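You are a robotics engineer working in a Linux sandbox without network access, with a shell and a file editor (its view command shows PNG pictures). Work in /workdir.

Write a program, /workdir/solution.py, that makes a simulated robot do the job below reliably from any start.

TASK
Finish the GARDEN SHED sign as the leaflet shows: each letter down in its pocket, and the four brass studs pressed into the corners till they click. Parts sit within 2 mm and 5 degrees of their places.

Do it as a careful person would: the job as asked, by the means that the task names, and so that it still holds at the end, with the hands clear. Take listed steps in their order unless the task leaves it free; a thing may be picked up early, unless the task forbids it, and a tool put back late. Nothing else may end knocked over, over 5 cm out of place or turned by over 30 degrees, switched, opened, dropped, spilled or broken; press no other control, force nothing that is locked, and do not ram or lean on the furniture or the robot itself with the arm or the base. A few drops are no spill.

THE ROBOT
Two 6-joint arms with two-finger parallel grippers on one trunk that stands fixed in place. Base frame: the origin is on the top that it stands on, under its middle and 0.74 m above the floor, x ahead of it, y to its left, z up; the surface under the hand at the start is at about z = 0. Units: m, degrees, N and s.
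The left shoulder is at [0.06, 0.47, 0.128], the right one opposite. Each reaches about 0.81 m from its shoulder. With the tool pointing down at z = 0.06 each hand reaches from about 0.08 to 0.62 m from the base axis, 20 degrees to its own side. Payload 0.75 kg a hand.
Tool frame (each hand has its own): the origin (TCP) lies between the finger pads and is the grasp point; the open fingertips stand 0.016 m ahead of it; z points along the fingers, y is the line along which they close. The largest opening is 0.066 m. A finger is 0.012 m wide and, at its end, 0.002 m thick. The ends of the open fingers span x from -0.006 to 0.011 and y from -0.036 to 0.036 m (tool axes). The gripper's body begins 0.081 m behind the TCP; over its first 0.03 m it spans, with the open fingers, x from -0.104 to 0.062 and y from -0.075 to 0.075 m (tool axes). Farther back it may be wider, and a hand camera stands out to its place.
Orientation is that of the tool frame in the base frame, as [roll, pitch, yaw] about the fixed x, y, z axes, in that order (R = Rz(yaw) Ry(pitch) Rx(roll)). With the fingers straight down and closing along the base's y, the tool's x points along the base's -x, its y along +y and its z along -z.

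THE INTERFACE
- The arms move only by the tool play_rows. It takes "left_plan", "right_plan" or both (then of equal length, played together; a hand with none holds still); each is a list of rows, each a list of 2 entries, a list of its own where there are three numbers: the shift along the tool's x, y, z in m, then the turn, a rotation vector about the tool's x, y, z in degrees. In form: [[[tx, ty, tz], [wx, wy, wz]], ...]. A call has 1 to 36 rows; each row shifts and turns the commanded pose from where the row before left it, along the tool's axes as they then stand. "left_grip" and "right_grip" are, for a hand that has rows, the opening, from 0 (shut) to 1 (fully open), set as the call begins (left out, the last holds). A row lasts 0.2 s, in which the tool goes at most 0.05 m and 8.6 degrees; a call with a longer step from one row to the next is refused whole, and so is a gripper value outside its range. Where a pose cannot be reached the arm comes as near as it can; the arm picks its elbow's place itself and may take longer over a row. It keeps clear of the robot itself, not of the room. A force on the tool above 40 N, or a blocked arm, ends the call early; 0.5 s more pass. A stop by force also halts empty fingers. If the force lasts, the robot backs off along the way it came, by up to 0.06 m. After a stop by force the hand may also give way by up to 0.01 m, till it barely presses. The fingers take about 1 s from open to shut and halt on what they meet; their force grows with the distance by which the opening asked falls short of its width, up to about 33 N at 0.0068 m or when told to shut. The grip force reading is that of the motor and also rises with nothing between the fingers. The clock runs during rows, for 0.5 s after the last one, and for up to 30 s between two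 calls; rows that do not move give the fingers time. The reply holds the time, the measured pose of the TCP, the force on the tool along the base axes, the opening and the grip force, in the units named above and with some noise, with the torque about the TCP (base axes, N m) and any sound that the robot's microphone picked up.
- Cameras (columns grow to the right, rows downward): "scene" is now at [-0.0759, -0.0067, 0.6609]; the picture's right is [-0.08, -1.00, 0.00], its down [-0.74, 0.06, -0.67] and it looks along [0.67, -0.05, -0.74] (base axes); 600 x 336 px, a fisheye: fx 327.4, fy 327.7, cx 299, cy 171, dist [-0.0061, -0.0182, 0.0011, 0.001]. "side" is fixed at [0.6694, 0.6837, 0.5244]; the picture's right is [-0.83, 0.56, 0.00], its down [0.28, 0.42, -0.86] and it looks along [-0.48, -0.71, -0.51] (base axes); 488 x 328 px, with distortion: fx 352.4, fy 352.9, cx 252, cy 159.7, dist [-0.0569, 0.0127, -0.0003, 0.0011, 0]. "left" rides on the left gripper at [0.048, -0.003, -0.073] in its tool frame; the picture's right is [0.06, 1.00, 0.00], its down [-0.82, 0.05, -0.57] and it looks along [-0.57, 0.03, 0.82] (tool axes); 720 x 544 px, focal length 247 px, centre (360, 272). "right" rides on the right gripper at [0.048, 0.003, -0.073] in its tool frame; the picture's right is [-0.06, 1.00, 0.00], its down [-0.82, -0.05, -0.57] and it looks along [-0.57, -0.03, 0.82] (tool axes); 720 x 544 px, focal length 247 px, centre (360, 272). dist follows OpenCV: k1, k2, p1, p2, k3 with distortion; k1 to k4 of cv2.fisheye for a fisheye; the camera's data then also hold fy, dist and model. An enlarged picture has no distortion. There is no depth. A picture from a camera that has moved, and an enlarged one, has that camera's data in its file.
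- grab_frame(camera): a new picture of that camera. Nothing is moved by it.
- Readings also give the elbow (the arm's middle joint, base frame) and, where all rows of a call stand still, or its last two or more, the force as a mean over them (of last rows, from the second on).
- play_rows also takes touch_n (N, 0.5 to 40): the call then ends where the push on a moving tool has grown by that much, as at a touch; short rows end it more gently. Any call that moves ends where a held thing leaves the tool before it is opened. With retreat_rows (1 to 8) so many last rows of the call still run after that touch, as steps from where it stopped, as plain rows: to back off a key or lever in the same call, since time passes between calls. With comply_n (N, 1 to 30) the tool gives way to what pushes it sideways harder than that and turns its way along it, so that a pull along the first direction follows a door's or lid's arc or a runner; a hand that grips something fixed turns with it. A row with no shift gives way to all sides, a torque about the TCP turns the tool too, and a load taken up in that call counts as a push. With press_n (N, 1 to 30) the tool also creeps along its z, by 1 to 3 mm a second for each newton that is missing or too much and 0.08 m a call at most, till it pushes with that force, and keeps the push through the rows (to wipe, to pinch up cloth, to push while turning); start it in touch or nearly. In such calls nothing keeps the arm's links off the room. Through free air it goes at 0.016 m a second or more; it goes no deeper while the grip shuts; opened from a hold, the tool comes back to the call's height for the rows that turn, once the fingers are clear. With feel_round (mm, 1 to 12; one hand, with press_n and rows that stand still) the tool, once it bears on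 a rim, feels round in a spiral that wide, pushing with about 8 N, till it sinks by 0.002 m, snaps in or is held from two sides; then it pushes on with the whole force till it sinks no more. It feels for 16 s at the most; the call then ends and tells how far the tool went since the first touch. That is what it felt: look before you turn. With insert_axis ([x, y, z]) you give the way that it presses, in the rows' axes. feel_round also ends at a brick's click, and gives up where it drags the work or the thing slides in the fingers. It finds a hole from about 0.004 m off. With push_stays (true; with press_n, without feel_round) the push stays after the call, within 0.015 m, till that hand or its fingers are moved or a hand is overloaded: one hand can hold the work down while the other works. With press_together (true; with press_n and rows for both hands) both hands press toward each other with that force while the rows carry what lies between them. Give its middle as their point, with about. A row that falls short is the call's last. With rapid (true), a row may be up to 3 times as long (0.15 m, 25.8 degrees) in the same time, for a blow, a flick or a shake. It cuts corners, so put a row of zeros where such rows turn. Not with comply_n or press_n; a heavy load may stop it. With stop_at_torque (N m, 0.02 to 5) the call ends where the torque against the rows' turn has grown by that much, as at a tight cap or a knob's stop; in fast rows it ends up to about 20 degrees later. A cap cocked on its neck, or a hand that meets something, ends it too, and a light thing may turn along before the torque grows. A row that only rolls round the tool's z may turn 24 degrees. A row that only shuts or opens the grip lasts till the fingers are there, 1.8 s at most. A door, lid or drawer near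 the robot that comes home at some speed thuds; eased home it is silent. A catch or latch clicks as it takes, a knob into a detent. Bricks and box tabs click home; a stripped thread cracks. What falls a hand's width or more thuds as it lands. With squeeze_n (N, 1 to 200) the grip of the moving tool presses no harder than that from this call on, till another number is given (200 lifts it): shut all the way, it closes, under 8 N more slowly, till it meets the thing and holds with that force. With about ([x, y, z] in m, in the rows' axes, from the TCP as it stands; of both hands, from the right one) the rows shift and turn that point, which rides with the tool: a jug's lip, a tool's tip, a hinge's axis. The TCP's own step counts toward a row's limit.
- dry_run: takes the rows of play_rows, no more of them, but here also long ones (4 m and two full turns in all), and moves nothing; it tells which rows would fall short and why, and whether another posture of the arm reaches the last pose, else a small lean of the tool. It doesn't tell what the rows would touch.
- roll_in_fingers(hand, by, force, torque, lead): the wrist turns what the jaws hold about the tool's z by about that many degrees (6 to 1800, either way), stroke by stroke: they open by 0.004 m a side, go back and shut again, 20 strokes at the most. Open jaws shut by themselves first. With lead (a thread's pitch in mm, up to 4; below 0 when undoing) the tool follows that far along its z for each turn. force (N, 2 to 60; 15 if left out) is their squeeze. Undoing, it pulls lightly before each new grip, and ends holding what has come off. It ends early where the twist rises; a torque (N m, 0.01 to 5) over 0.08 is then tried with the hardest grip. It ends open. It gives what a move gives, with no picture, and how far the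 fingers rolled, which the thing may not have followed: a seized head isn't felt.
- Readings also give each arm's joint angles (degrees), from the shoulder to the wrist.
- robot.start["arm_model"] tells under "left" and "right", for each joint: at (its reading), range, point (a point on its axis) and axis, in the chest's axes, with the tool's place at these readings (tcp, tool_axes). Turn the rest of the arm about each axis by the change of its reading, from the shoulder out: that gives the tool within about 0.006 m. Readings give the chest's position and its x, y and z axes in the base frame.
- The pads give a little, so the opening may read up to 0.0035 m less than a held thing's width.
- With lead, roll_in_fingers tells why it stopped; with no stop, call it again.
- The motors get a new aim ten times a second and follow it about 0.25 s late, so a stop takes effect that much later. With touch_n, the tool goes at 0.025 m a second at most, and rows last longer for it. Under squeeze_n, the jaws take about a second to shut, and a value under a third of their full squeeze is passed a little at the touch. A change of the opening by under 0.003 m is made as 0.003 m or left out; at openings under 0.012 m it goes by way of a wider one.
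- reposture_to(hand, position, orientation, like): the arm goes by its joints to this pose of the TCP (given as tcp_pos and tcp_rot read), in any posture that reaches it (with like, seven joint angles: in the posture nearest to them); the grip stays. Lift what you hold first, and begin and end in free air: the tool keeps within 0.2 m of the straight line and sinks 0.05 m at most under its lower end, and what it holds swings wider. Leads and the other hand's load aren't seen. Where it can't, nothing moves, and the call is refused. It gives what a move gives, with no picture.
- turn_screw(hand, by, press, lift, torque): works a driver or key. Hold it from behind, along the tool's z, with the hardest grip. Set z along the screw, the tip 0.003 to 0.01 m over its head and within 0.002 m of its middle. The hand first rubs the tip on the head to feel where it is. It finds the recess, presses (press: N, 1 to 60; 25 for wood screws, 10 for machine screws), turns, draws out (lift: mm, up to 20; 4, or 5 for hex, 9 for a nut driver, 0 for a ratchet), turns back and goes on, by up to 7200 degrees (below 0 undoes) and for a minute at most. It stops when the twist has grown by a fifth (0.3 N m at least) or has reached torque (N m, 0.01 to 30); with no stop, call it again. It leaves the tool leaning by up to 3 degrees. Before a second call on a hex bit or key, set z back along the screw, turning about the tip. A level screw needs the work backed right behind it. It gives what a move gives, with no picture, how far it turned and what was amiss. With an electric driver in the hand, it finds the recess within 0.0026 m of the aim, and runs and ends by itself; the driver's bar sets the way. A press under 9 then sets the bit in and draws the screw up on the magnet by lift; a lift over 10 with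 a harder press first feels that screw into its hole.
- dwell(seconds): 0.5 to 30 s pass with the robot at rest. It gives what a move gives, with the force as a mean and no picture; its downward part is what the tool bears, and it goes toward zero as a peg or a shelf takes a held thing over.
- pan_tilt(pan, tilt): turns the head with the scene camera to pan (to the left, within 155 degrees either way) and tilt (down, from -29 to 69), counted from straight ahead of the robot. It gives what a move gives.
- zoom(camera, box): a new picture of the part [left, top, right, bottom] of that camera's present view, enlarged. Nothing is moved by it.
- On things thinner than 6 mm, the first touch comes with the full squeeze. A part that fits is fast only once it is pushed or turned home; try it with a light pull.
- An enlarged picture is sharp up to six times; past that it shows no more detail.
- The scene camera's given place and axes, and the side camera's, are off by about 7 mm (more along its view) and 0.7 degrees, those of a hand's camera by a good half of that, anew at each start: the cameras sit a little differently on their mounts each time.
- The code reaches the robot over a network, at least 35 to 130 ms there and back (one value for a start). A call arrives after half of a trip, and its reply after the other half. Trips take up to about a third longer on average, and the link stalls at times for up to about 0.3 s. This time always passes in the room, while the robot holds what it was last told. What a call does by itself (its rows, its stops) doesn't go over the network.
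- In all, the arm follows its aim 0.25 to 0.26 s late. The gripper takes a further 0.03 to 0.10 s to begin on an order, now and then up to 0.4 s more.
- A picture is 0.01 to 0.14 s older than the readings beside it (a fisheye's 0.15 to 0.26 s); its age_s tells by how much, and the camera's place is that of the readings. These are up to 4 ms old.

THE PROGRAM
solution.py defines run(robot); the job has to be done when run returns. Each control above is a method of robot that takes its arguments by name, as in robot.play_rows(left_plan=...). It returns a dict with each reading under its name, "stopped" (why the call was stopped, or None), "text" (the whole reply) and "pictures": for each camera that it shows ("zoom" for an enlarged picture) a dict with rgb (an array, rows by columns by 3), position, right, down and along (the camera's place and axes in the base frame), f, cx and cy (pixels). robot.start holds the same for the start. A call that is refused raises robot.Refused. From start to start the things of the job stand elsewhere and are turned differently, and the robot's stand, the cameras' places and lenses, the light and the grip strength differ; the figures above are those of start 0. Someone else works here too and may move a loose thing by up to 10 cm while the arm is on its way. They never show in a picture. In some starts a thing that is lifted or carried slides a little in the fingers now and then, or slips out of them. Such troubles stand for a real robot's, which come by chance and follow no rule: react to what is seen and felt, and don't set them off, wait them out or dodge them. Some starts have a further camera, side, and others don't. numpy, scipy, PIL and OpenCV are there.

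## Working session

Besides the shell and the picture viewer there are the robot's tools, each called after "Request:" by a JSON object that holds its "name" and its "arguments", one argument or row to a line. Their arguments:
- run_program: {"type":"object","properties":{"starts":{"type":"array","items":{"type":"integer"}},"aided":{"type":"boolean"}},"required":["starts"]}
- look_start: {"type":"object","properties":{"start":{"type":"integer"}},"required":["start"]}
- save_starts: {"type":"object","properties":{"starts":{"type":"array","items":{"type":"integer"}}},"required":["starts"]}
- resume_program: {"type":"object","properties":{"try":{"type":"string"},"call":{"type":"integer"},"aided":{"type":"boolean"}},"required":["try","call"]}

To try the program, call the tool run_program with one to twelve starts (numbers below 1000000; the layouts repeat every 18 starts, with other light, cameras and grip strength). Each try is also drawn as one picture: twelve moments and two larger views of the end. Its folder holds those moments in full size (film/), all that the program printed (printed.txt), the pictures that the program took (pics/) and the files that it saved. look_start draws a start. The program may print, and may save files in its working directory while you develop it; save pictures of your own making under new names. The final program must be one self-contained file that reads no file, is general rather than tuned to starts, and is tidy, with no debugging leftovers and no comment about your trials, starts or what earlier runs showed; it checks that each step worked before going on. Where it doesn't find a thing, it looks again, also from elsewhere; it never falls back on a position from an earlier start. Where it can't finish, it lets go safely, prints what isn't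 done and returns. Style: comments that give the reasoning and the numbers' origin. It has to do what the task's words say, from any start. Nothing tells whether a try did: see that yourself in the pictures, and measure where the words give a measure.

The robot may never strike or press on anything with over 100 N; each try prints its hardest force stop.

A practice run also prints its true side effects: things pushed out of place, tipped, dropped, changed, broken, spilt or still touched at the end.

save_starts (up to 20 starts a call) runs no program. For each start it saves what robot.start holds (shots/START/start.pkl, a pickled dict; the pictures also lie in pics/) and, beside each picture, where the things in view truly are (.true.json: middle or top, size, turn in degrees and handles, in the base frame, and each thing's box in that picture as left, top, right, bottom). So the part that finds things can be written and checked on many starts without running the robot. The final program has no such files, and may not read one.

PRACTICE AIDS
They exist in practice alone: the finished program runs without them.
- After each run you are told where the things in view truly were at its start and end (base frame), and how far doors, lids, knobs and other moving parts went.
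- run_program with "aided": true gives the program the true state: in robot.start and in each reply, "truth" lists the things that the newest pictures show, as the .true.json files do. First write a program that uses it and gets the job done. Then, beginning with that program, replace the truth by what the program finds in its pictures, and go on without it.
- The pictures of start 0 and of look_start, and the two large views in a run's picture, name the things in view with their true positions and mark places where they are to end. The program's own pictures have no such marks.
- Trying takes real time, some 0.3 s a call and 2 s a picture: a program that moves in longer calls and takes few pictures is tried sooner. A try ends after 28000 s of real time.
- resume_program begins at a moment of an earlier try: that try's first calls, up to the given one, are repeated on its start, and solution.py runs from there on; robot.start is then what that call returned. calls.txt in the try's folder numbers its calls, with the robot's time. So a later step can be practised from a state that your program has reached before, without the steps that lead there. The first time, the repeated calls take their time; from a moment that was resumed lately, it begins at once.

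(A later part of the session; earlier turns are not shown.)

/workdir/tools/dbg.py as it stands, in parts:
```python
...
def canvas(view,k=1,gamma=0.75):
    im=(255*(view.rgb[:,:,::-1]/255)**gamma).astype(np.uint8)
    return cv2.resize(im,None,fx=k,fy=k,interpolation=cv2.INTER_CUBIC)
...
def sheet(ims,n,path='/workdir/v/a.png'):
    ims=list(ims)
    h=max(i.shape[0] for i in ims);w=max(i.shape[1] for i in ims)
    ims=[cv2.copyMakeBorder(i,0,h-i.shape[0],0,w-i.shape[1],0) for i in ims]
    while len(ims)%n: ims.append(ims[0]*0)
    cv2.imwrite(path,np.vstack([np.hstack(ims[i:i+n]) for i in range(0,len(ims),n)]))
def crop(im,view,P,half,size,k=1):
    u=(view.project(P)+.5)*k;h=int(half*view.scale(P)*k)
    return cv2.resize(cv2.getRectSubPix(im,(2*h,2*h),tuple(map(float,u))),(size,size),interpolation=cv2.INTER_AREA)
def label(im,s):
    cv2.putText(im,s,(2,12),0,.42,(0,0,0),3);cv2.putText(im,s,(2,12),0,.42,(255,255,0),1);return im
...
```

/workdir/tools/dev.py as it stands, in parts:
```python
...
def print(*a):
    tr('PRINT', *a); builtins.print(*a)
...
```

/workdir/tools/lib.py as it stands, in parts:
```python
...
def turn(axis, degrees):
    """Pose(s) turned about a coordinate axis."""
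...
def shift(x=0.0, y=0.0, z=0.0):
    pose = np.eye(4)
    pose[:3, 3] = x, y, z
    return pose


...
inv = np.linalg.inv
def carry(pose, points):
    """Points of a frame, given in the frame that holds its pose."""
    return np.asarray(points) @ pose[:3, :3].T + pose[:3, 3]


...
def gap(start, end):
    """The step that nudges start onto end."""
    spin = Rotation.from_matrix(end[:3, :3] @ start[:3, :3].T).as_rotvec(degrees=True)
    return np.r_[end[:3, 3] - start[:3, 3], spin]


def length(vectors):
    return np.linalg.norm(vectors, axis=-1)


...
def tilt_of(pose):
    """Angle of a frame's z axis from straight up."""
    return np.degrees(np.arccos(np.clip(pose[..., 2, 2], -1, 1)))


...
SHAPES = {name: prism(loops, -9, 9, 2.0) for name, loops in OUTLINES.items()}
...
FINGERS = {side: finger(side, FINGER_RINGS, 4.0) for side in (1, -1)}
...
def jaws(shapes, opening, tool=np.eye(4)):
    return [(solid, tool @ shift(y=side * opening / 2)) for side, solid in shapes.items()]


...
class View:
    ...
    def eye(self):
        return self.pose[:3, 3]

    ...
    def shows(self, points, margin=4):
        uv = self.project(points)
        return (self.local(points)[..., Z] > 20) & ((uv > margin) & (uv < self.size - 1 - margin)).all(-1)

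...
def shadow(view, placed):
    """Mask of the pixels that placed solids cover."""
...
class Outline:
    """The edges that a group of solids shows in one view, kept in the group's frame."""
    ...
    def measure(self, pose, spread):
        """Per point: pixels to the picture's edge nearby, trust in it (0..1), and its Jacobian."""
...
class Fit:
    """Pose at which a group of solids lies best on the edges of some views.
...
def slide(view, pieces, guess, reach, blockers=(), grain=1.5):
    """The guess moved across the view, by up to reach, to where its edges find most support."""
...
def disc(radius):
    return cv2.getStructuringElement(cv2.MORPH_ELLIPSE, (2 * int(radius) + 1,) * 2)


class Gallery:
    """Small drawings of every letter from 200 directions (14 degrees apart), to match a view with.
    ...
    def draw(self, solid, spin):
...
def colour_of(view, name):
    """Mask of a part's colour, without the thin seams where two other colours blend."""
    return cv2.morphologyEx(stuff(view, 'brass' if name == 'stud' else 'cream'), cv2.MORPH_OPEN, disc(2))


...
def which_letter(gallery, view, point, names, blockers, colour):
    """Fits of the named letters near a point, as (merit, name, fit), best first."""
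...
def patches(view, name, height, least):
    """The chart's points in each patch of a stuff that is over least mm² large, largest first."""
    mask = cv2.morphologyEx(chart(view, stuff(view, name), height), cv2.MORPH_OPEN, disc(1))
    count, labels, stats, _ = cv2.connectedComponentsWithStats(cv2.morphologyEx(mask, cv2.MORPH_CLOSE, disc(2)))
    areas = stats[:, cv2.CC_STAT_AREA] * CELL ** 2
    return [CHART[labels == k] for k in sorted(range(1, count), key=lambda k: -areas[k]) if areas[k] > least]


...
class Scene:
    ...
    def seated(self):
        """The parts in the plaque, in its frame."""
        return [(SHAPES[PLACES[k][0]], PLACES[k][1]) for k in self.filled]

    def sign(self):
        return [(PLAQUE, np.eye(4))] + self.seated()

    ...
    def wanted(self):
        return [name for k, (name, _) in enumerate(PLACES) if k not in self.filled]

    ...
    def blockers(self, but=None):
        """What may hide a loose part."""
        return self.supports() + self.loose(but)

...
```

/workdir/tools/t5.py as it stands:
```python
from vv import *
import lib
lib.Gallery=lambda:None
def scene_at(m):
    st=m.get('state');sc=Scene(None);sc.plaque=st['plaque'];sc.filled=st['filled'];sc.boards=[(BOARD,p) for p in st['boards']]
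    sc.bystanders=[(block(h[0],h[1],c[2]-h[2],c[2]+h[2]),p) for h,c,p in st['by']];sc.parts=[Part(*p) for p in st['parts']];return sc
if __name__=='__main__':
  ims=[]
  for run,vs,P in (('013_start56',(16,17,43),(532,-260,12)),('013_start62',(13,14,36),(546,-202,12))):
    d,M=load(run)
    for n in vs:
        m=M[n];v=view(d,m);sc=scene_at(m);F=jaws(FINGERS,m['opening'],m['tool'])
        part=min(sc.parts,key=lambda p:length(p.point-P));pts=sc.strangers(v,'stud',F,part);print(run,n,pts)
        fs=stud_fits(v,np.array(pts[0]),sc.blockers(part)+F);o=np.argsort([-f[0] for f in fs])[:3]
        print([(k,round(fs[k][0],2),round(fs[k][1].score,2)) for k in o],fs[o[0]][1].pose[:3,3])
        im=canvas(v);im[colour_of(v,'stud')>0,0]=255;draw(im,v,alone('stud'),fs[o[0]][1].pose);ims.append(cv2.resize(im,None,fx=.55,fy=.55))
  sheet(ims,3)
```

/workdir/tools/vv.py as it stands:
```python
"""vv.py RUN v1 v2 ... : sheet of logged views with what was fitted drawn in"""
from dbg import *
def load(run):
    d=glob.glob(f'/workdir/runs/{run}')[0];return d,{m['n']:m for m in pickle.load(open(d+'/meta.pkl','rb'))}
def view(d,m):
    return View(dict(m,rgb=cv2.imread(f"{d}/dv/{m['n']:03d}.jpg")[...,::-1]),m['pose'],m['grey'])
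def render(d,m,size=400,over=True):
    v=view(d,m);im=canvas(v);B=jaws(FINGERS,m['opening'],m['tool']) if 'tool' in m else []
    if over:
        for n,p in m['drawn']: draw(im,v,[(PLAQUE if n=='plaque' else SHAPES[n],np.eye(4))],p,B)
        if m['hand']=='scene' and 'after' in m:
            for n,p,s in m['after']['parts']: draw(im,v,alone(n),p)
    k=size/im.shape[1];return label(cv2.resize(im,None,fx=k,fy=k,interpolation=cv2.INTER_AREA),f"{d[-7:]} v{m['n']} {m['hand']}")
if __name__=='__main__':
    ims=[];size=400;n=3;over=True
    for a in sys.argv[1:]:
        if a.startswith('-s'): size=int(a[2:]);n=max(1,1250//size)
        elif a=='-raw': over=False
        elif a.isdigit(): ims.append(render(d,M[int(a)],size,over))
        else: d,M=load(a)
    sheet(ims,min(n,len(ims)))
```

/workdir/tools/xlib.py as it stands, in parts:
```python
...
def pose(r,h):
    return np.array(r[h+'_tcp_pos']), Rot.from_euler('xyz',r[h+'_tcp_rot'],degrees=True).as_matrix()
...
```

View /workdir/v/a1.png

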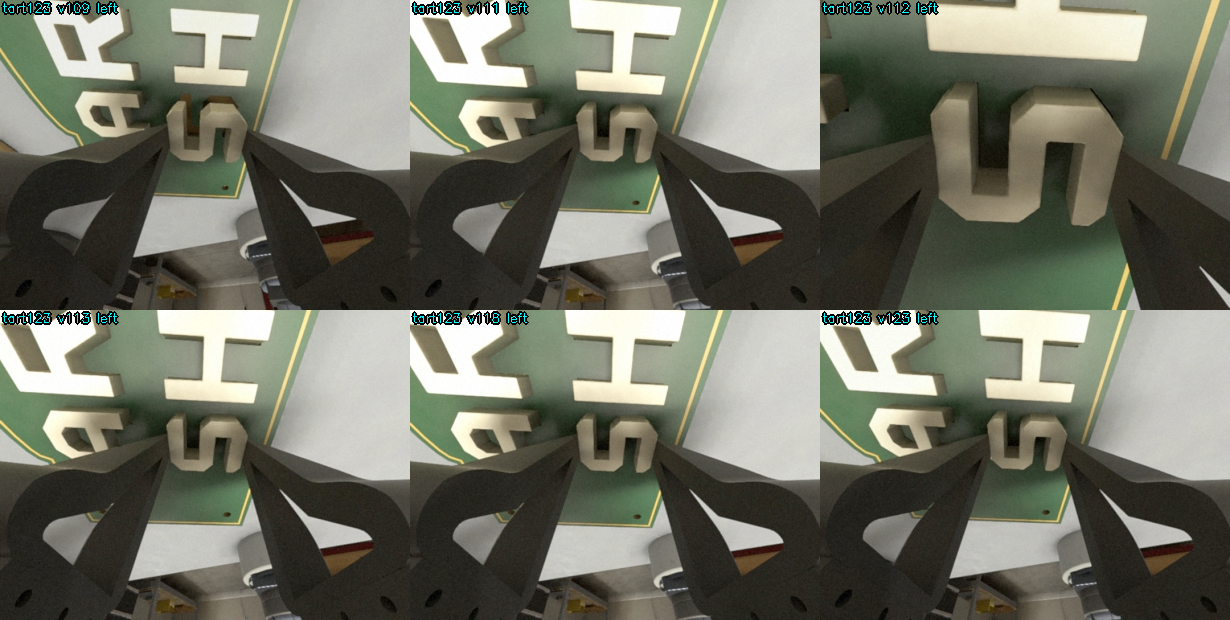

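View /workdir/v/a.png

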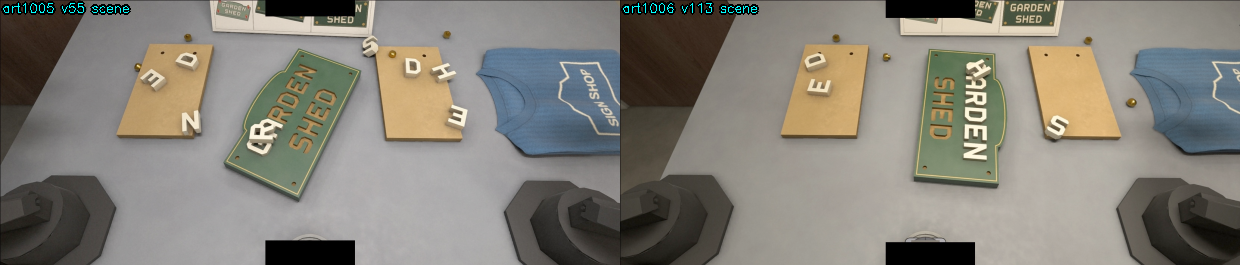

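```bash
cd /workdir && cat > tools/t13.py <<'EOF'
from t5 import *
d,M=load('020_start123')
ims=[]
for n in (109,111,113,118,123,128,130):
    m=M[n];c=M[n-1];sc=scene_at(m);views=[view(d,m),view(d,c)]
    F=jaws(FINGERS,m['opening'],m['tool']);name,pose=c['drawn'][0]
    hidden=[(SHAPES[name],pose),*F]
    prev=[p for k in range(n-1,0,-1) for nn,p in M[k]['drawn'] if nn=='plaque' and k<n-1][0]
    fit=Fit(views,sc.sign(),prev,[3,3,2,.5,.5,.7],2.5,hidden)
    per=[]
    for v in views:
        for pcs,h in ((sc.sign(),hidden),(sc.sign()[:1],hidden+[(s,fit.pose@p) for s,p in sc.seated()])):
            o=Outline(v,pcs,fit.pose,h);per.append((len(o),round(float(o.measure(fit.pose,0.9)[1].mean()),2)))
    print(n,round(fit.score,2),gap(prev,fit.pose),per)
    if n in(113,123):
        for v in views:
            im=canvas(v);draw(im,v,sc.sign(),fit.pose,hidden);ims.append(cv2.resize(im,(620,468)))
sheet(ims,2)
EOF
python tools/t13.py
```

```text
109 0.6 [ 0.09  0.1  -0.57 -0.07  0.22  0.13] [(500, 0.56), (298, 0.42), (311, 0.52), (201, 0.59)]
111 0.55 [-0.16  0.27  0.   -0.11  0.08  0.22] [(500, 0.53), (270, 0.4), (169, 0.41), (82, 0.36)]
113 0.53 [ 0.09  0.16 -0.27  0.08  0.01  0.25] [(500, 0.51), (271, 0.38), (155, 0.41), (80, 0.34)]
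118 0.52 [ 0.19  0.33 -0.34 -0.19  0.1   0.23] [(500, 0.51), (275, 0.4), (167, 0.36), (90, 0.3)]
123 0.53 [ 0.1   0.05  0.08 -0.2   0.08  0.16] [(500, 0.51), (281, 0.38), (170, 0.4), (89, 0.35)]
128 0.69 [ 0.04  0.09 -0.15 -0.16 -0.06  0.01] [(500, 0.65), (500, 0.5), (212, 0.58), (90, 0.39)]
130 0.69 [ 0.16 -0.11  0.02  0.06  0.03  0.01] [(500, 0.66), (500, 0.52), (206, 0.58), (106, 0.46)]
```

View /workdir/v/a.png

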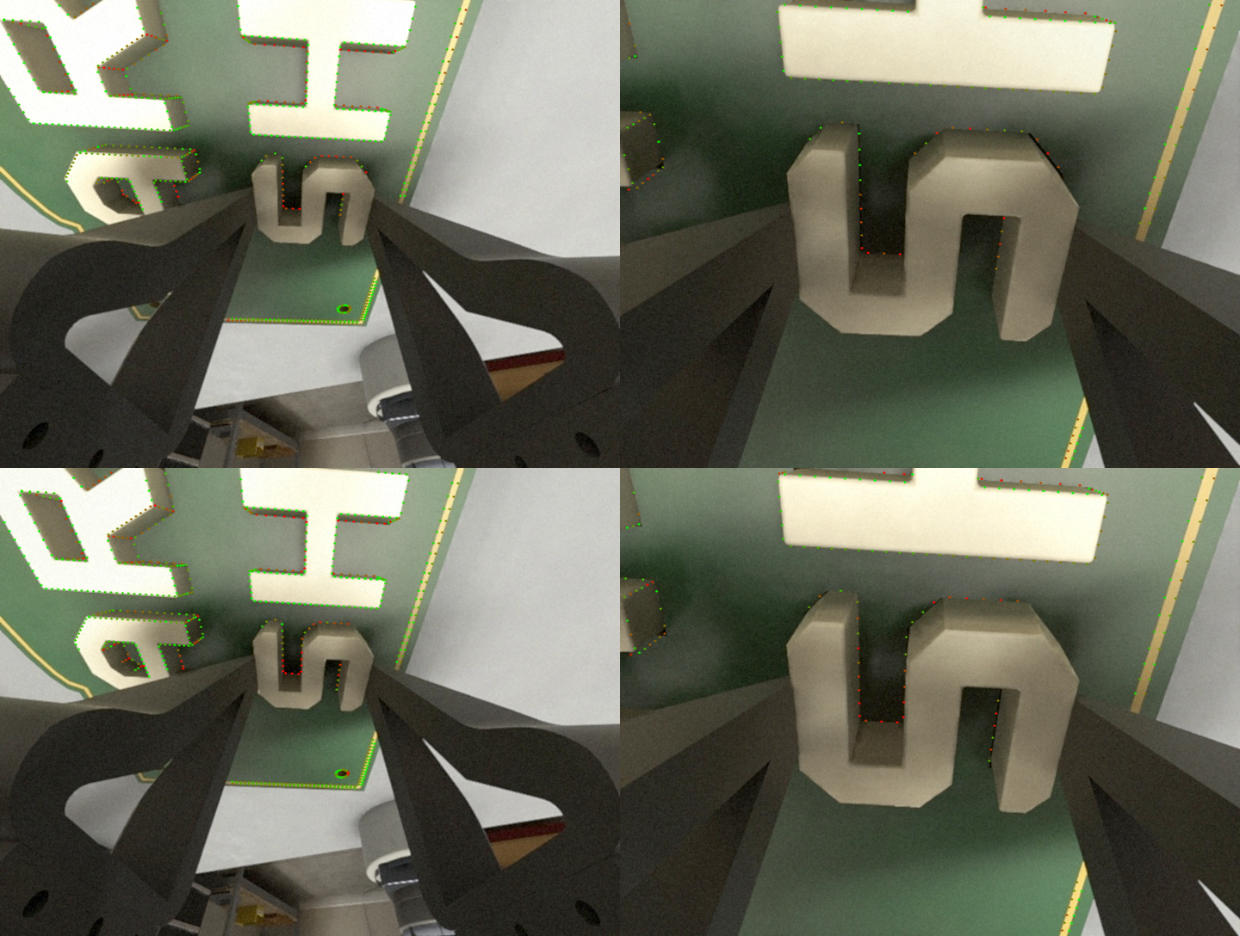

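```bash
cd /workdir && cat > tools/t14.py <<'EOF'
from t5 import *
rng=np.random.default_rng(int(sys.argv[1]))
T=[];W=[]
for run in sorted(glob.glob('/workdir/runs/019_*')+glob.glob('/workdir/runs/020_start1??'))[int(sys.argv[1])::2]:
    d,M=load(run.split('/')[-1]);t=[];w=[]
    ns=[n for n in M if any(nn=='plaque' for nn,_ in M[n]['drawn']) and n+1 in M and len(M[n]['drawn'])>1]
    for n in rng.choice(ns,10,replace=False):
        c=M[n];m=M[n+1];sc=scene_at(m);views=[view(d,m),view(d,c)]
        F=jaws(FINGERS,m['opening'],m['tool']);name,pose=c['drawn'][0];P=c['drawn'][-1][1]
        hidden=[(SHAPES[name],pose),*F]
        t.append(Fit(views,sc.sign(),P,[3,3,2,.5,.5,.7],2.5,hidden).score)
        G=P@turn(Z,rng.uniform(0,360));G=shift(*(G[:3,0]*rng.uniform(10,60)))@P@turn(Z,rng.uniform(-8,8))
        f=Fit(views,sc.sign(),G,[3,3,2,.5,.5,.7],2.5,hidden)
        start=slide(views[0],sc.sign(),G,15,hidden,1.5)[0]
        f=max(f,Fit(views,sc.sign(),start,[4,4,2,.5,.5,2],3,hidden),key=lambda f:f.score)
        if length(gap(f.pose,P))>2: w.append(f.score)
    print(run[-3:],np.sort(t)[:4],np.sort(w)[::-1][:3],flush=True)
EOF
(python tools/t14.py 0 > /tmp/a0 & python tools/t14.py 1 > /tmp/a1; wait); cat /tmp/a0 /tmp/a1
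```

```text
100 [0.62 0.69 0.71 0.72] [0.33 0.22 0.2 ]
102 [0.63 0.64 0.66 0.68] [0.59 0.41 0.24]
104 [0.63 0.66 0.69 0.72] [0.27 0.22 0.21]
106 [0.67 0.69 0.7  0.71] [0.46 0.34 0.31]
108 [0.63 0.72 0.73 0.74] [0.54 0.27 0.18]
110 [0.61 0.62 0.68 0.69] [0.38 0.23 0.2 ]
105 [0.62 0.63 0.67 0.74] [0.29 0.24 0.23]
124 [0.66 0.66 0.7  0.7 ] [0.31 0.28 0.19]
141 [0.7  0.73 0.75 0.76] [0.25 0.16 0.14]
101 [0.67 0.68 0.69 0.69] [0.5  0.16 0.15]
103 [0.66 0.68 0.69 0.71] [0.38 0.15 0.13]
105 [0.66 0.66 0.66 0.7 ] [0.34 0.16 0.15]
107 [0.63 0.65 0.65 0.73] [0.26 0.16 0.13]
109 [0.64 0.67 0.69 0.69] [0.23 0.21 0.19]
111 [0.64 0.66 0.66 0.69] [0.31 0.19 0.17]
123 [0.55 0.59 0.68 0.69] [0.68 0.21 0.2 ]
125 [0.59 0.61 0.62 0.62] [0.46 0.42 0.25]
```

```bash
cd /workdir && cat > tools/t15.py <<'EOF'
from t5 import *
ims=[]
for run,n,P in (('020_start1005',55,(243,90,47)),('020_start1006',113,(416,-112,47))):
    d,M=load(run);m=M[n];v=view(d,m);sc=scene_at(dict(state=m['after']));P=np.array(P,float)
    im=canvas(v);ims.append(crop(im,v,P,70,300))
    known=shadow(v,[(s,sc.plaque@p) for s,p in sc.seated()]);col=colour_of(v,'A')
    for mm in (1.5,4):
        im=canvas(v);im[(col>cv2.dilate(known,disc(mm*v.f/v.eye[2])))]=(0,0,255);ims.append(crop(im,v,P,70,300))
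    near=[k for k in M if k>n and M[k]['hand']!='scene' and view(d,M[k]).shows(P,120) and M[k]['f']>500][:6] if 0 else []
    for k in M:
        mk=M[k]
        if k>n and mk['hand']!='scene':
            l=carry(inv(mk['pose']),P)
            if l[2]>0 and length(mk['f']*l[:2]/l[2]+[mk['cx']-360,mk['cy']-272])<150: near.append((k,round(l[2]),round(mk['f'])))
    print(run,near[:30])
    k=min(near,key=lambda a:abs(a[1]-170))[0];vv=view(d,M[k]);ims.append(crop(canvas(vv),vv,P,60,300))
sheet(ims,4)
EOF
python tools/t15.py; grep -E "v(16[5-9]|170|18[3-6]|42[6-9]|430) " runs/020_start1005/trace.txt | cut -c1-200
```

```text
020_start1005 [(180, 120, 647), (245, 147, 247), (253, 150, 247), (327, 117, 247), (332, 120, 247), (336, 119, 247), (382, 179, 655), (472, 179, 650)]
020_start1006 [(149, 167, 644), (170, 163, 647), (533, 158, 645), (555, 116, 247), (557, 95, 247), (559, 95, 247), (561, 94, 247), (563, 94, 247), (565, 93, 247), (567, 115, 247)]
 505    907 v166 STUDY R [559.1 -103.4 26.4 t65 az-3 h46] -> 
 507    908 v167 STUDY D [587.4 -85.3 19.0 t78 az-2 h8] -> R[590.0 -88.4 24.7 t120 az177 h55](truly cut s  [-81.04 -59.62  -6.65] t46 y88.0)
 509    912 v168 STUDY N [564.3 -55.3 20.1 t65 az-3 h-177] -> E[565.1 -63.9 19.8 t62 az-3 h-0](truly cut s  [-56.09 -84.09  -1.78] t46 y88.0)
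 513    926 v169 STUDY E [562.0 -3.9 27.9 t70 az-3 h-65] -> 
 513    926 v169   route R [590.0 -88.4 24.7 t120 az177 h55] cost 15.49 right 18 lean 31
 513    926 v169 TAKE right R [590.0 -88.4 24.7 t120 az177 h55] q [ 40.  45.  60. -17.  49. 140.] room [-1.65]
 517    939 v170     refit R 0.55 n121 [-0.15  0.43  1.52 -1.46 -1.62 -0.92]
 517    939 v170 PRINT Trying again: the R is not where it was
 553   1012 v183 STUDY E [19.4 -384.2 29.3 t78 az134 h57] -> 
 560   1030 v185 STUDY D [580.1 251.2 28.9 t76 az-119 h-24] -> R[590.1 250.6 23.9 t76 az112 h45](truly brass  [-48.15  71.37 -14.95] t180 y165.0)
 560   1030 v185   route R [590.1 250.6 23.9 t76 az112 h45] cost 18.67 left 18 lean 53
 560   1030 v185 TAKE left R [590.1 250.6 23.9 t76 az112 h45] q [-40.  39.  83.  65.  59. -92.] room [-1.87]
 562   1037 v186     refit R 0.46 n100 [6.6  2.25 3.7  1.87 0.2  3.61]
 562   1037 v186 PRINT Trying again: the R is not where it was
 563   1038 v186       grip 33.900000000000006 33.9
1393   2318 v427 STUDY R [569.3 88.9 20.3 t70 az-3 h11] -> R[576.4 44.5 28.0 t56 az-13 h102](truly brass  [-111.35  -21.49    1.98] t0 y-172.0)
1395   2321 v428 STUDY R [569.2 145.4 28.0 t70 az-3 h60] -> R[596.7 112.6 24.2 t128 az166 h-49](truly brass  [-131.65  -89.62    5.77] t0 y-172.0)
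1397   2323 v429 STUDY R [570.6 184.9 29.5 t70 az-3 h70] -> R[586.2 212.6 28.6 t59 az-13 h59](truly brass  [-121.19 -189.58    1.39] t0 y-172.0)
1397   2323 v429   route R [576.4 44.5 28.0 t56 az-13 h102] cost 9.05 right 34 lean 45
1397   2323 v429   route R [596.7 112.6 24.2 t128 az166 h-49] cost 17.58 left 18 lean 41
1397   2323 v429   route R [586.2 212.6 28.6 t59 az-13 h59] cost 8.17 left 18 lean 35
1397   2323 v429 TAKE left R [586.2 212.6 28.6 t59 az-13 h59] q [-20.  28.  91. -28.  31. -71.] room [5.59]
1400   2346 v430     refit R 0.62 n199 [-3.   -6.31  1.58 -0.52 -1.43 -0.4 ]
1404   2351 v430       move 30 err [0.77 0.27 0.37] F [-4.3  2.1  1.3]
1405   2353 v430       grip 0 0.0
1405   2353 v430 PRINT Trying again: the fingers did not close on the R as they should
1406   2354 v430       grip 6.0 6.0
```

View /workdir/v/a.png

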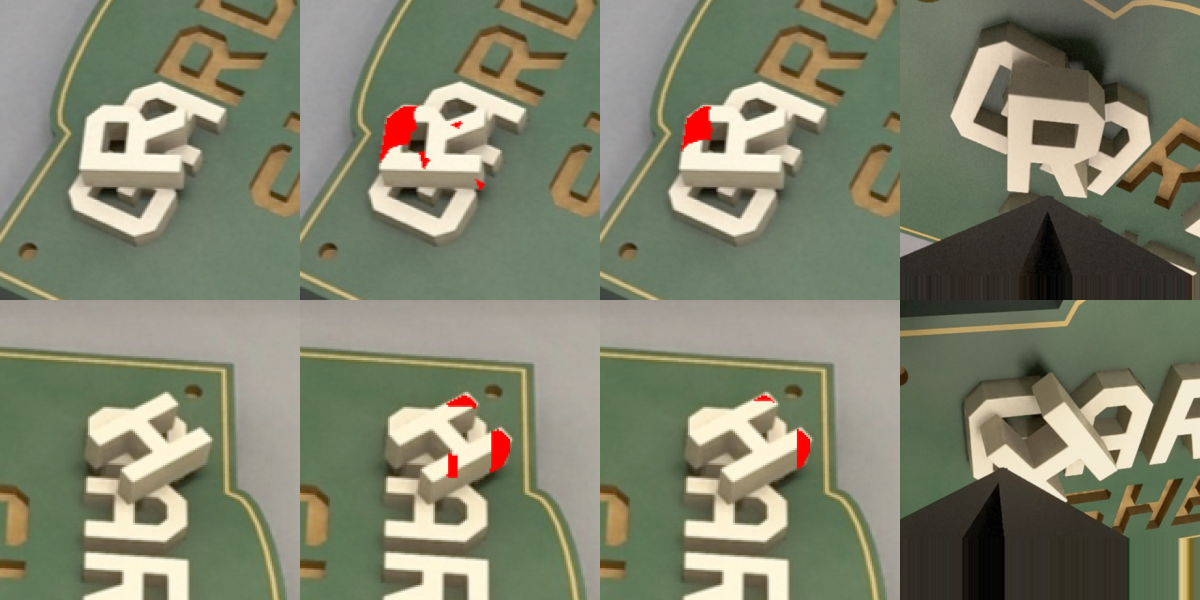

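```bash
cd /workdir && cat > tools/t16.py <<'EOF'
from t5 import *
ims=[]
for run,ns in (('020_start1005',(55,167,185,427,429,430)),('020_start1006',(113,134,154))):
    d,M=load(run)
    for n in ns:
        m=M[n];v=view(d,m);sc=scene_at(dict(state=m.get('after',m['state'])))
        im=canvas(v);sh=shadow(v,sc.bystanders[-1:]);im[sh>0]=im[sh>0]*[1,.75,.75]
        im[(colour_of(v,'A')>sh)]=im[(colour_of(v,'A')>sh)]*[.6,.6,1]
        if n in(55,113): print(ps if 0 else sc.bystanders[-1][1][:3,3]);im=im[:300,400:1100]
        ims.append(label(cv2.resize(im,(410,int(410*im.shape[0]/im.shape[1]))),f'{n}'))
sheet(ims,3)
EOF
python tools/t16.py; python - <<'EOF'
import json,glob
for s in (15,16):
    for f in glob.glob(f'/workdir/shots/{s}/pics/*scene.true.json'):
        t=json.load(open(f));t=t['things'] if isinstance(t,dict) else t
        print([x for x in t if 'leaf' in x['name'] or 'card' in x['name'] or 'stand' in x['name']])
EOF
```

```text
[572.  47.   0.]
[ 578. -137.    0.]
[]
[]
```

View /workdir/v/a.png

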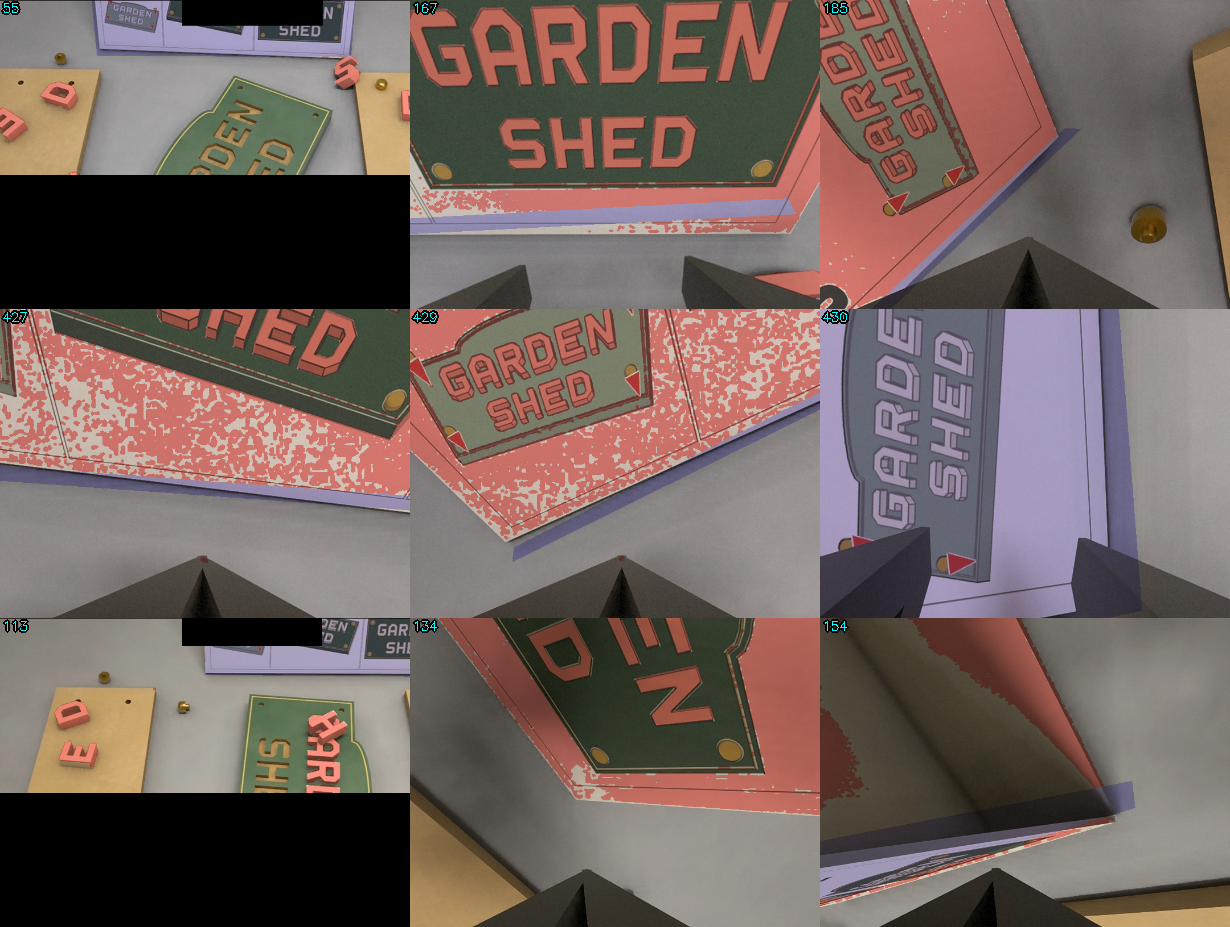

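```bash
cd /workdir && cat /tmp/ed.py; cp -r src /tmp/src_020; cat > tools/t17.py <<'EOF'
from vv import *
import lib
G=Gallery()
from t5 import scene_at
for run,n,P,nm in (('020_start1005',55,(243,90,47),'R'),('020_start1006',113,(416,-112,47),'H'),('020_start1005',382,(243,90,47),'R'),('020_start1006',149,(416,-112,47),'H')):
    d,M=load(run);m=M[n];v=view(d,m);sc=scene_at(dict(state=m.get('after',m['state'])));P=np.array(P,float)
    col=colour_of(v,'A');F=jaws(FINGERS,m['opening'],m['tool']) if 'tool' in m else []
    for off in ((0,0,0),(10,0,0),(-10,0,0),(0,10,0),(0,-10,0)):
        t=time.time();f=which_letter(G,v,P+off,set(sc.wanted())-{'stud'},sc.blockers()+F,col)
        print(n,off,[(round(a,2),b,round(c.score,2),c.pose[:3,3].round(),round(tilt_of(c.pose))) for a,b,c in f[:2]],round(time.time()-t,1))
EOF
python tools/t17.py
cat > tools/t18.py <<'EOF'
from t5 import *
for run in sorted(glob.glob('/workdir/runs/019_*')+glob.glob('/workdir/runs/020_*')):
    d,M=load(run.split('/')[-1]);m=M[1];v=view(d,m)
    p=patches(v,'paper',0,12000)[0];ys=np.unique(p[:,1]);xs=np.array([p[p[:,1]==y,0].min() for y in ys])
    print(run[-3:],ys.min(),ys.max(),[np.median(a) for a in np.array_split(xs,6)],m['after']['by'][-1][2][:2,3])
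EOF
python tools/t18.py
```

```text
def sub(path, old, new):
    path='/workdir/src/'+path if not path.startswith('/') else path
    s=open(path).read(); assert s.count(old)==1,(path,old[:80],s.count(old)); open(path,'w').write(s.replace(old,new))
def between(path, a, b, new):
    path='/workdir/src/'+path if not path.startswith('/') else path
    s=open(path).read(); assert s.count(a)==1,(a,s.count(a)); i=s.index(a); j=s.index(b,i) if b else len(s); open(path,'w').write(s[:i]+new+s[j:])
55 (0, 0, 0) [(np.float64(-0.16), 'R', np.float64(0.76), array([245.,  97.,  45.]), 1), (np.float64(-0.18), 'R', np.float64(0.75), array([245.,  97.,  45.]), 1)] 0.3
55 (10, 0, 0) [(np.float64(-0.16), 'R', np.float64(0.77), array([246.,  97.,  43.]), 1), (np.float64(-0.16), 'R', np.float64(0.77), array([246.,  97.,  43.]), 1)] 0.5
55 (-10, 0, 0) [(np.float64(-0.87), 'R', np.float64(0.47), array([238.,  96.,  53.]), 10), (np.float64(-0.87), 'R', np.float64(0.47), array([238.,  96.,  53.]), 10)] 0.5
55 (0, 10, 0) [(np.float64(-0.15), 'R', np.float64(0.77), array([246.,  97.,  44.]), 1), (np.float64(-0.17), 'R', np.float64(0.76), array([245.,  97.,  45.]), 1)] 0.3
55 (0, -10, 0) [(np.float64(-1.04), 'E', np.float64(0.42), array([250.,  84.,  48.]), 14), (np.float64(-1.06), 'E', np.float64(0.41), array([250.,  84.,  48.]), 14)] 0.5
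113 (0, 0, 0) [(np.float64(-0.14), 'H', np.float64(0.78), array([ 417., -112.,   46.]), 179), (np.float64(-0.14), 'H', np.float64(0.78), array([ 418., -112.,   45.]), 1)] 0.3
113 (10, 0, 0) [(np.float64(-0.12), 'H', np.float64(0.79), array([ 420., -112.,   43.]), 179), (np.float64(-0.12), 'H', np.float64(0.79), array([ 420., -112.,   43.]), 179)] 0.2
113 (-10, 0, 0) [(np.float64(-0.12), 'H', np.float64(0.76), array([ 416., -111.,   47.]), 1), (np.float64(-0.12), 'H', np.float64(0.76), array([ 416., -111.,   47.]), 1)] 0.1
113 (0, 10, 0) [(np.float64(-0.14), 'H', np.float64(0.78), array([ 417., -111.,   46.]), 179), (np.float64(-0.14), 'H', np.float64(0.78), array([ 417., -111.,   46.]), 179)] 0.4
113 (0, -10, 0) [(np.float64(-0.14), 'H', np.float64(0.78), array([ 418., -112.,   44.]), 1), (np.float64(-0.69), 'H', np.float64(0.6), array([ 418., -114.,   47.]), 22)] 0.4
382 (0, 0, 0) [(np.float64(-0.28), 'R', np.float64(0.84), array([244.,  96.,  46.]), 0), (np.float64(-0.28), 'R', np.float64(0.84), array([244.,  96.,  46.]), 0)] 0.3
382 (10, 0, 0) [(np.float64(-1.17), 'R', np.float64(0.37), array([244.,  89.,  47.]), 22), (np.float64(-1.17), 'R', np.float64(0.37), array([244.,  89.,  47.]), 22)] 0.3
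382 (-10, 0, 0) [(np.float64(-1.47), 'R', np.float64(0.22), array([243.,  91.,  53.]), 146), (np.float64(-1.47), 'R', np.float64(0.28), array([243.,  88.,  50.]), 150)] 0.3
382 (0, 10, 0) [(np.float64(-0.27), 'R', np.float64(0.85), array([244.,  96.,  46.]), 0), (np.float64(-0.27), 'R', np.float64(0.85), array([244.,  96.,  46.]), 0)] 0.3
382 (0, -10, 0) [(np.float64(-1.13), 'R', np.float64(0.39), array([243.,  88.,  49.]), 45), (np.float64(-1.16), 'R', np.float64(0.38), array([244.,  88.,  47.]), 22)] 0.2
149 (0, 0, 0) [(np.float64(-0.36), 'H', np.float64(0.78), array([ 415., -111.,   45.]), 179), (np.float64(-0.36), 'H', np.float64(0.78), array([ 415., -111.,   45.]), 179)] 0.6
149 (10, 0, 0) [(np.float64(-0.36), 'H', np.float64(0.78), array([ 415., -111.,   45.]), 1), (np.float64(-0.36), 'H', np.float64(0.78), array([ 415., -111.,   45.]), 1)] 0.8
149 (-10, 0, 0) [(np.float64(-0.36), 'H', np.float64(0.78), array([ 415., -111.,   45.]), 1), (np.float64(-0.36), 'H', np.float64(0.78), array([ 415., -111.,   45.]), 1)] 0.8
149 (0, 10, 0) [(np.float64(-0.38), 'H', np.float64(0.77), array([ 415., -111.,   45.]), 179), (np.float64(-0.38), 'H', np.float64(0.77), array([ 415., -111.,   45.]), 179)] 0.2
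149 (0, -10, 0) [(np.float64(-0.35), 'H', np.float64(0.79), array([ 415., -111.,   46.]), 179), (np.float64(-0.35), 'H', np.float64(0.79), array([ 415., -111.,   46.]), 179)] 0.7
100 -144.0 330.0 [np.float64(558.0), np.float64(556.0), np.float64(554.0), np.float64(554.0), np.float64(554.0), np.float64(566.0)] [556.  84.]
101 -296.0 170.0 [np.float64(562.0), np.float64(566.0), np.float64(574.0), np.float64(580.0), np.float64(588.0), np.float64(594.0)] [580. -57.]
102 -216.0 252.0 [np.float64(550.0), np.float64(556.0), np.float64(562.0), np.float64(568.0), np.float64(574.0), np.float64(580.0)] [568.  17.]
103 -272.0 208.0 [np.float64(542.0), np.float64(540.0), np.float64(538.0), np.float64(536.0), np.float64(534.0), np.float64(543.0)] [538.   -29.34]
104 -214.0 248.0 [np.float64(574.0), np.float64(586.0), np.float64(578.0), np.float64(580.0), np.float64(583.0), np.float64(594.0)] [582.  16.]
105 -172.0 290.0 [np.float64(530.0), np.float64(574.0), np.float64(576.0), np.float64(578.0), np.float64(582.0), np.float64(584.0)] [578.  55.]
106 -362.0 88.0 [np.float64(598.0), np.float64(596.0), np.float64(594.0), np.float64(592.0), np.float64(590.0), np.float64(590.0)] [ 592. -128.]
107 -442.0 26.0 [np.float64(576.0), np.float64(566.0), np.float64(564.0), np.float64(564.0), np.float64(564.0), np.float64(562.0)] [ 564. -192.]
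108 -324.0 144.0 [np.float64(564.0), np.float64(564.0), np.float64(564.0), np.float64(566.0), np.float64(566.0), np.float64(568.0)] [566.   -82.66]
109 -216.0 244.0 [np.float64(580.0), np.float64(580.0), np.float64(582.0), np.float64(584.0), np.float64(586.0), np.float64(587.0)] [584.    13.44]
110 -276.0 186.0 [np.float64(578.0), np.float64(580.0), np.float64(580.0), np.float64(582.0), np.float64(582.0), np.float64(584.0)] [582. -43.]
111 -296.0 172.0 [np.float64(568.0), np.float64(568.0), np.float64(570.0), np.float64(580.0), np.float64(570.0), np.float64(570.0)] [570. -57.]
005 -184.0 280.0 [np.float64(524.0), np.float64(566.0), np.float64(570.0), np.float64(574.0), np.float64(578.0), np.float64(582.0)] [572.  47.]
006 -378.0 82.0 [np.float64(578.0), np.float64(578.0), np.float64(578.0), np.float64(578.0), np.float64(576.0), np.float64(576.0)] [ 578. -137.]
008 -354.0 118.0 [np.float64(554.0), np.float64(548.0), np.float64(549.0), np.float64(552.0), np.float64(554.0), np.float64(556.0)] [ 552. -105.]
012 -286.0 174.0 [np.float64(594.0), np.float64(590.0), np.float64(588.0), np.float64(586.0), np.float64(582.0), np.float64(578.0)] [588. -54.]
015 -228.0 242.0 [np.float64(562.0), np.float64(564.0), np.float64(574.0), np.float64(566.0), np.float64(568.0), np.float64(568.0)] [566.   7.]
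105 -172.0 290.0 [np.float64(536.0), np.float64(572.0), np.float64(576.0), np.float64(578.0), np.float64(580.0), np.float64(584.0)] [576.  55.]
123 -168.0 298.0 [np.float64(518.0), np.float64(566.0), np.float64(568.0), np.float64(570.0), np.float64(572.0), np.float64(574.0)] [568.  61.]
124 -392.0 76.0 [np.float64(566.0), np.float64(560.0), np.float64(558.0), np.float64(558.0), np.float64(556.0), np.float64(554.0)] [ 558.   -142.48]
125 -422.0 42.0 [np.float64(578.0), np.float64(574.0), np.float64(574.0), np.float64(572.0), np.float64(572.0), np.float64(570.0)] [ 574. -177.]
141 -172.0 292.0 [np.float64(534.0), np.float64(574.0), np.float64(576.0), np.float64(578.0), np.float64(580.0), np.float64(582.0)] [578.  57.]
```

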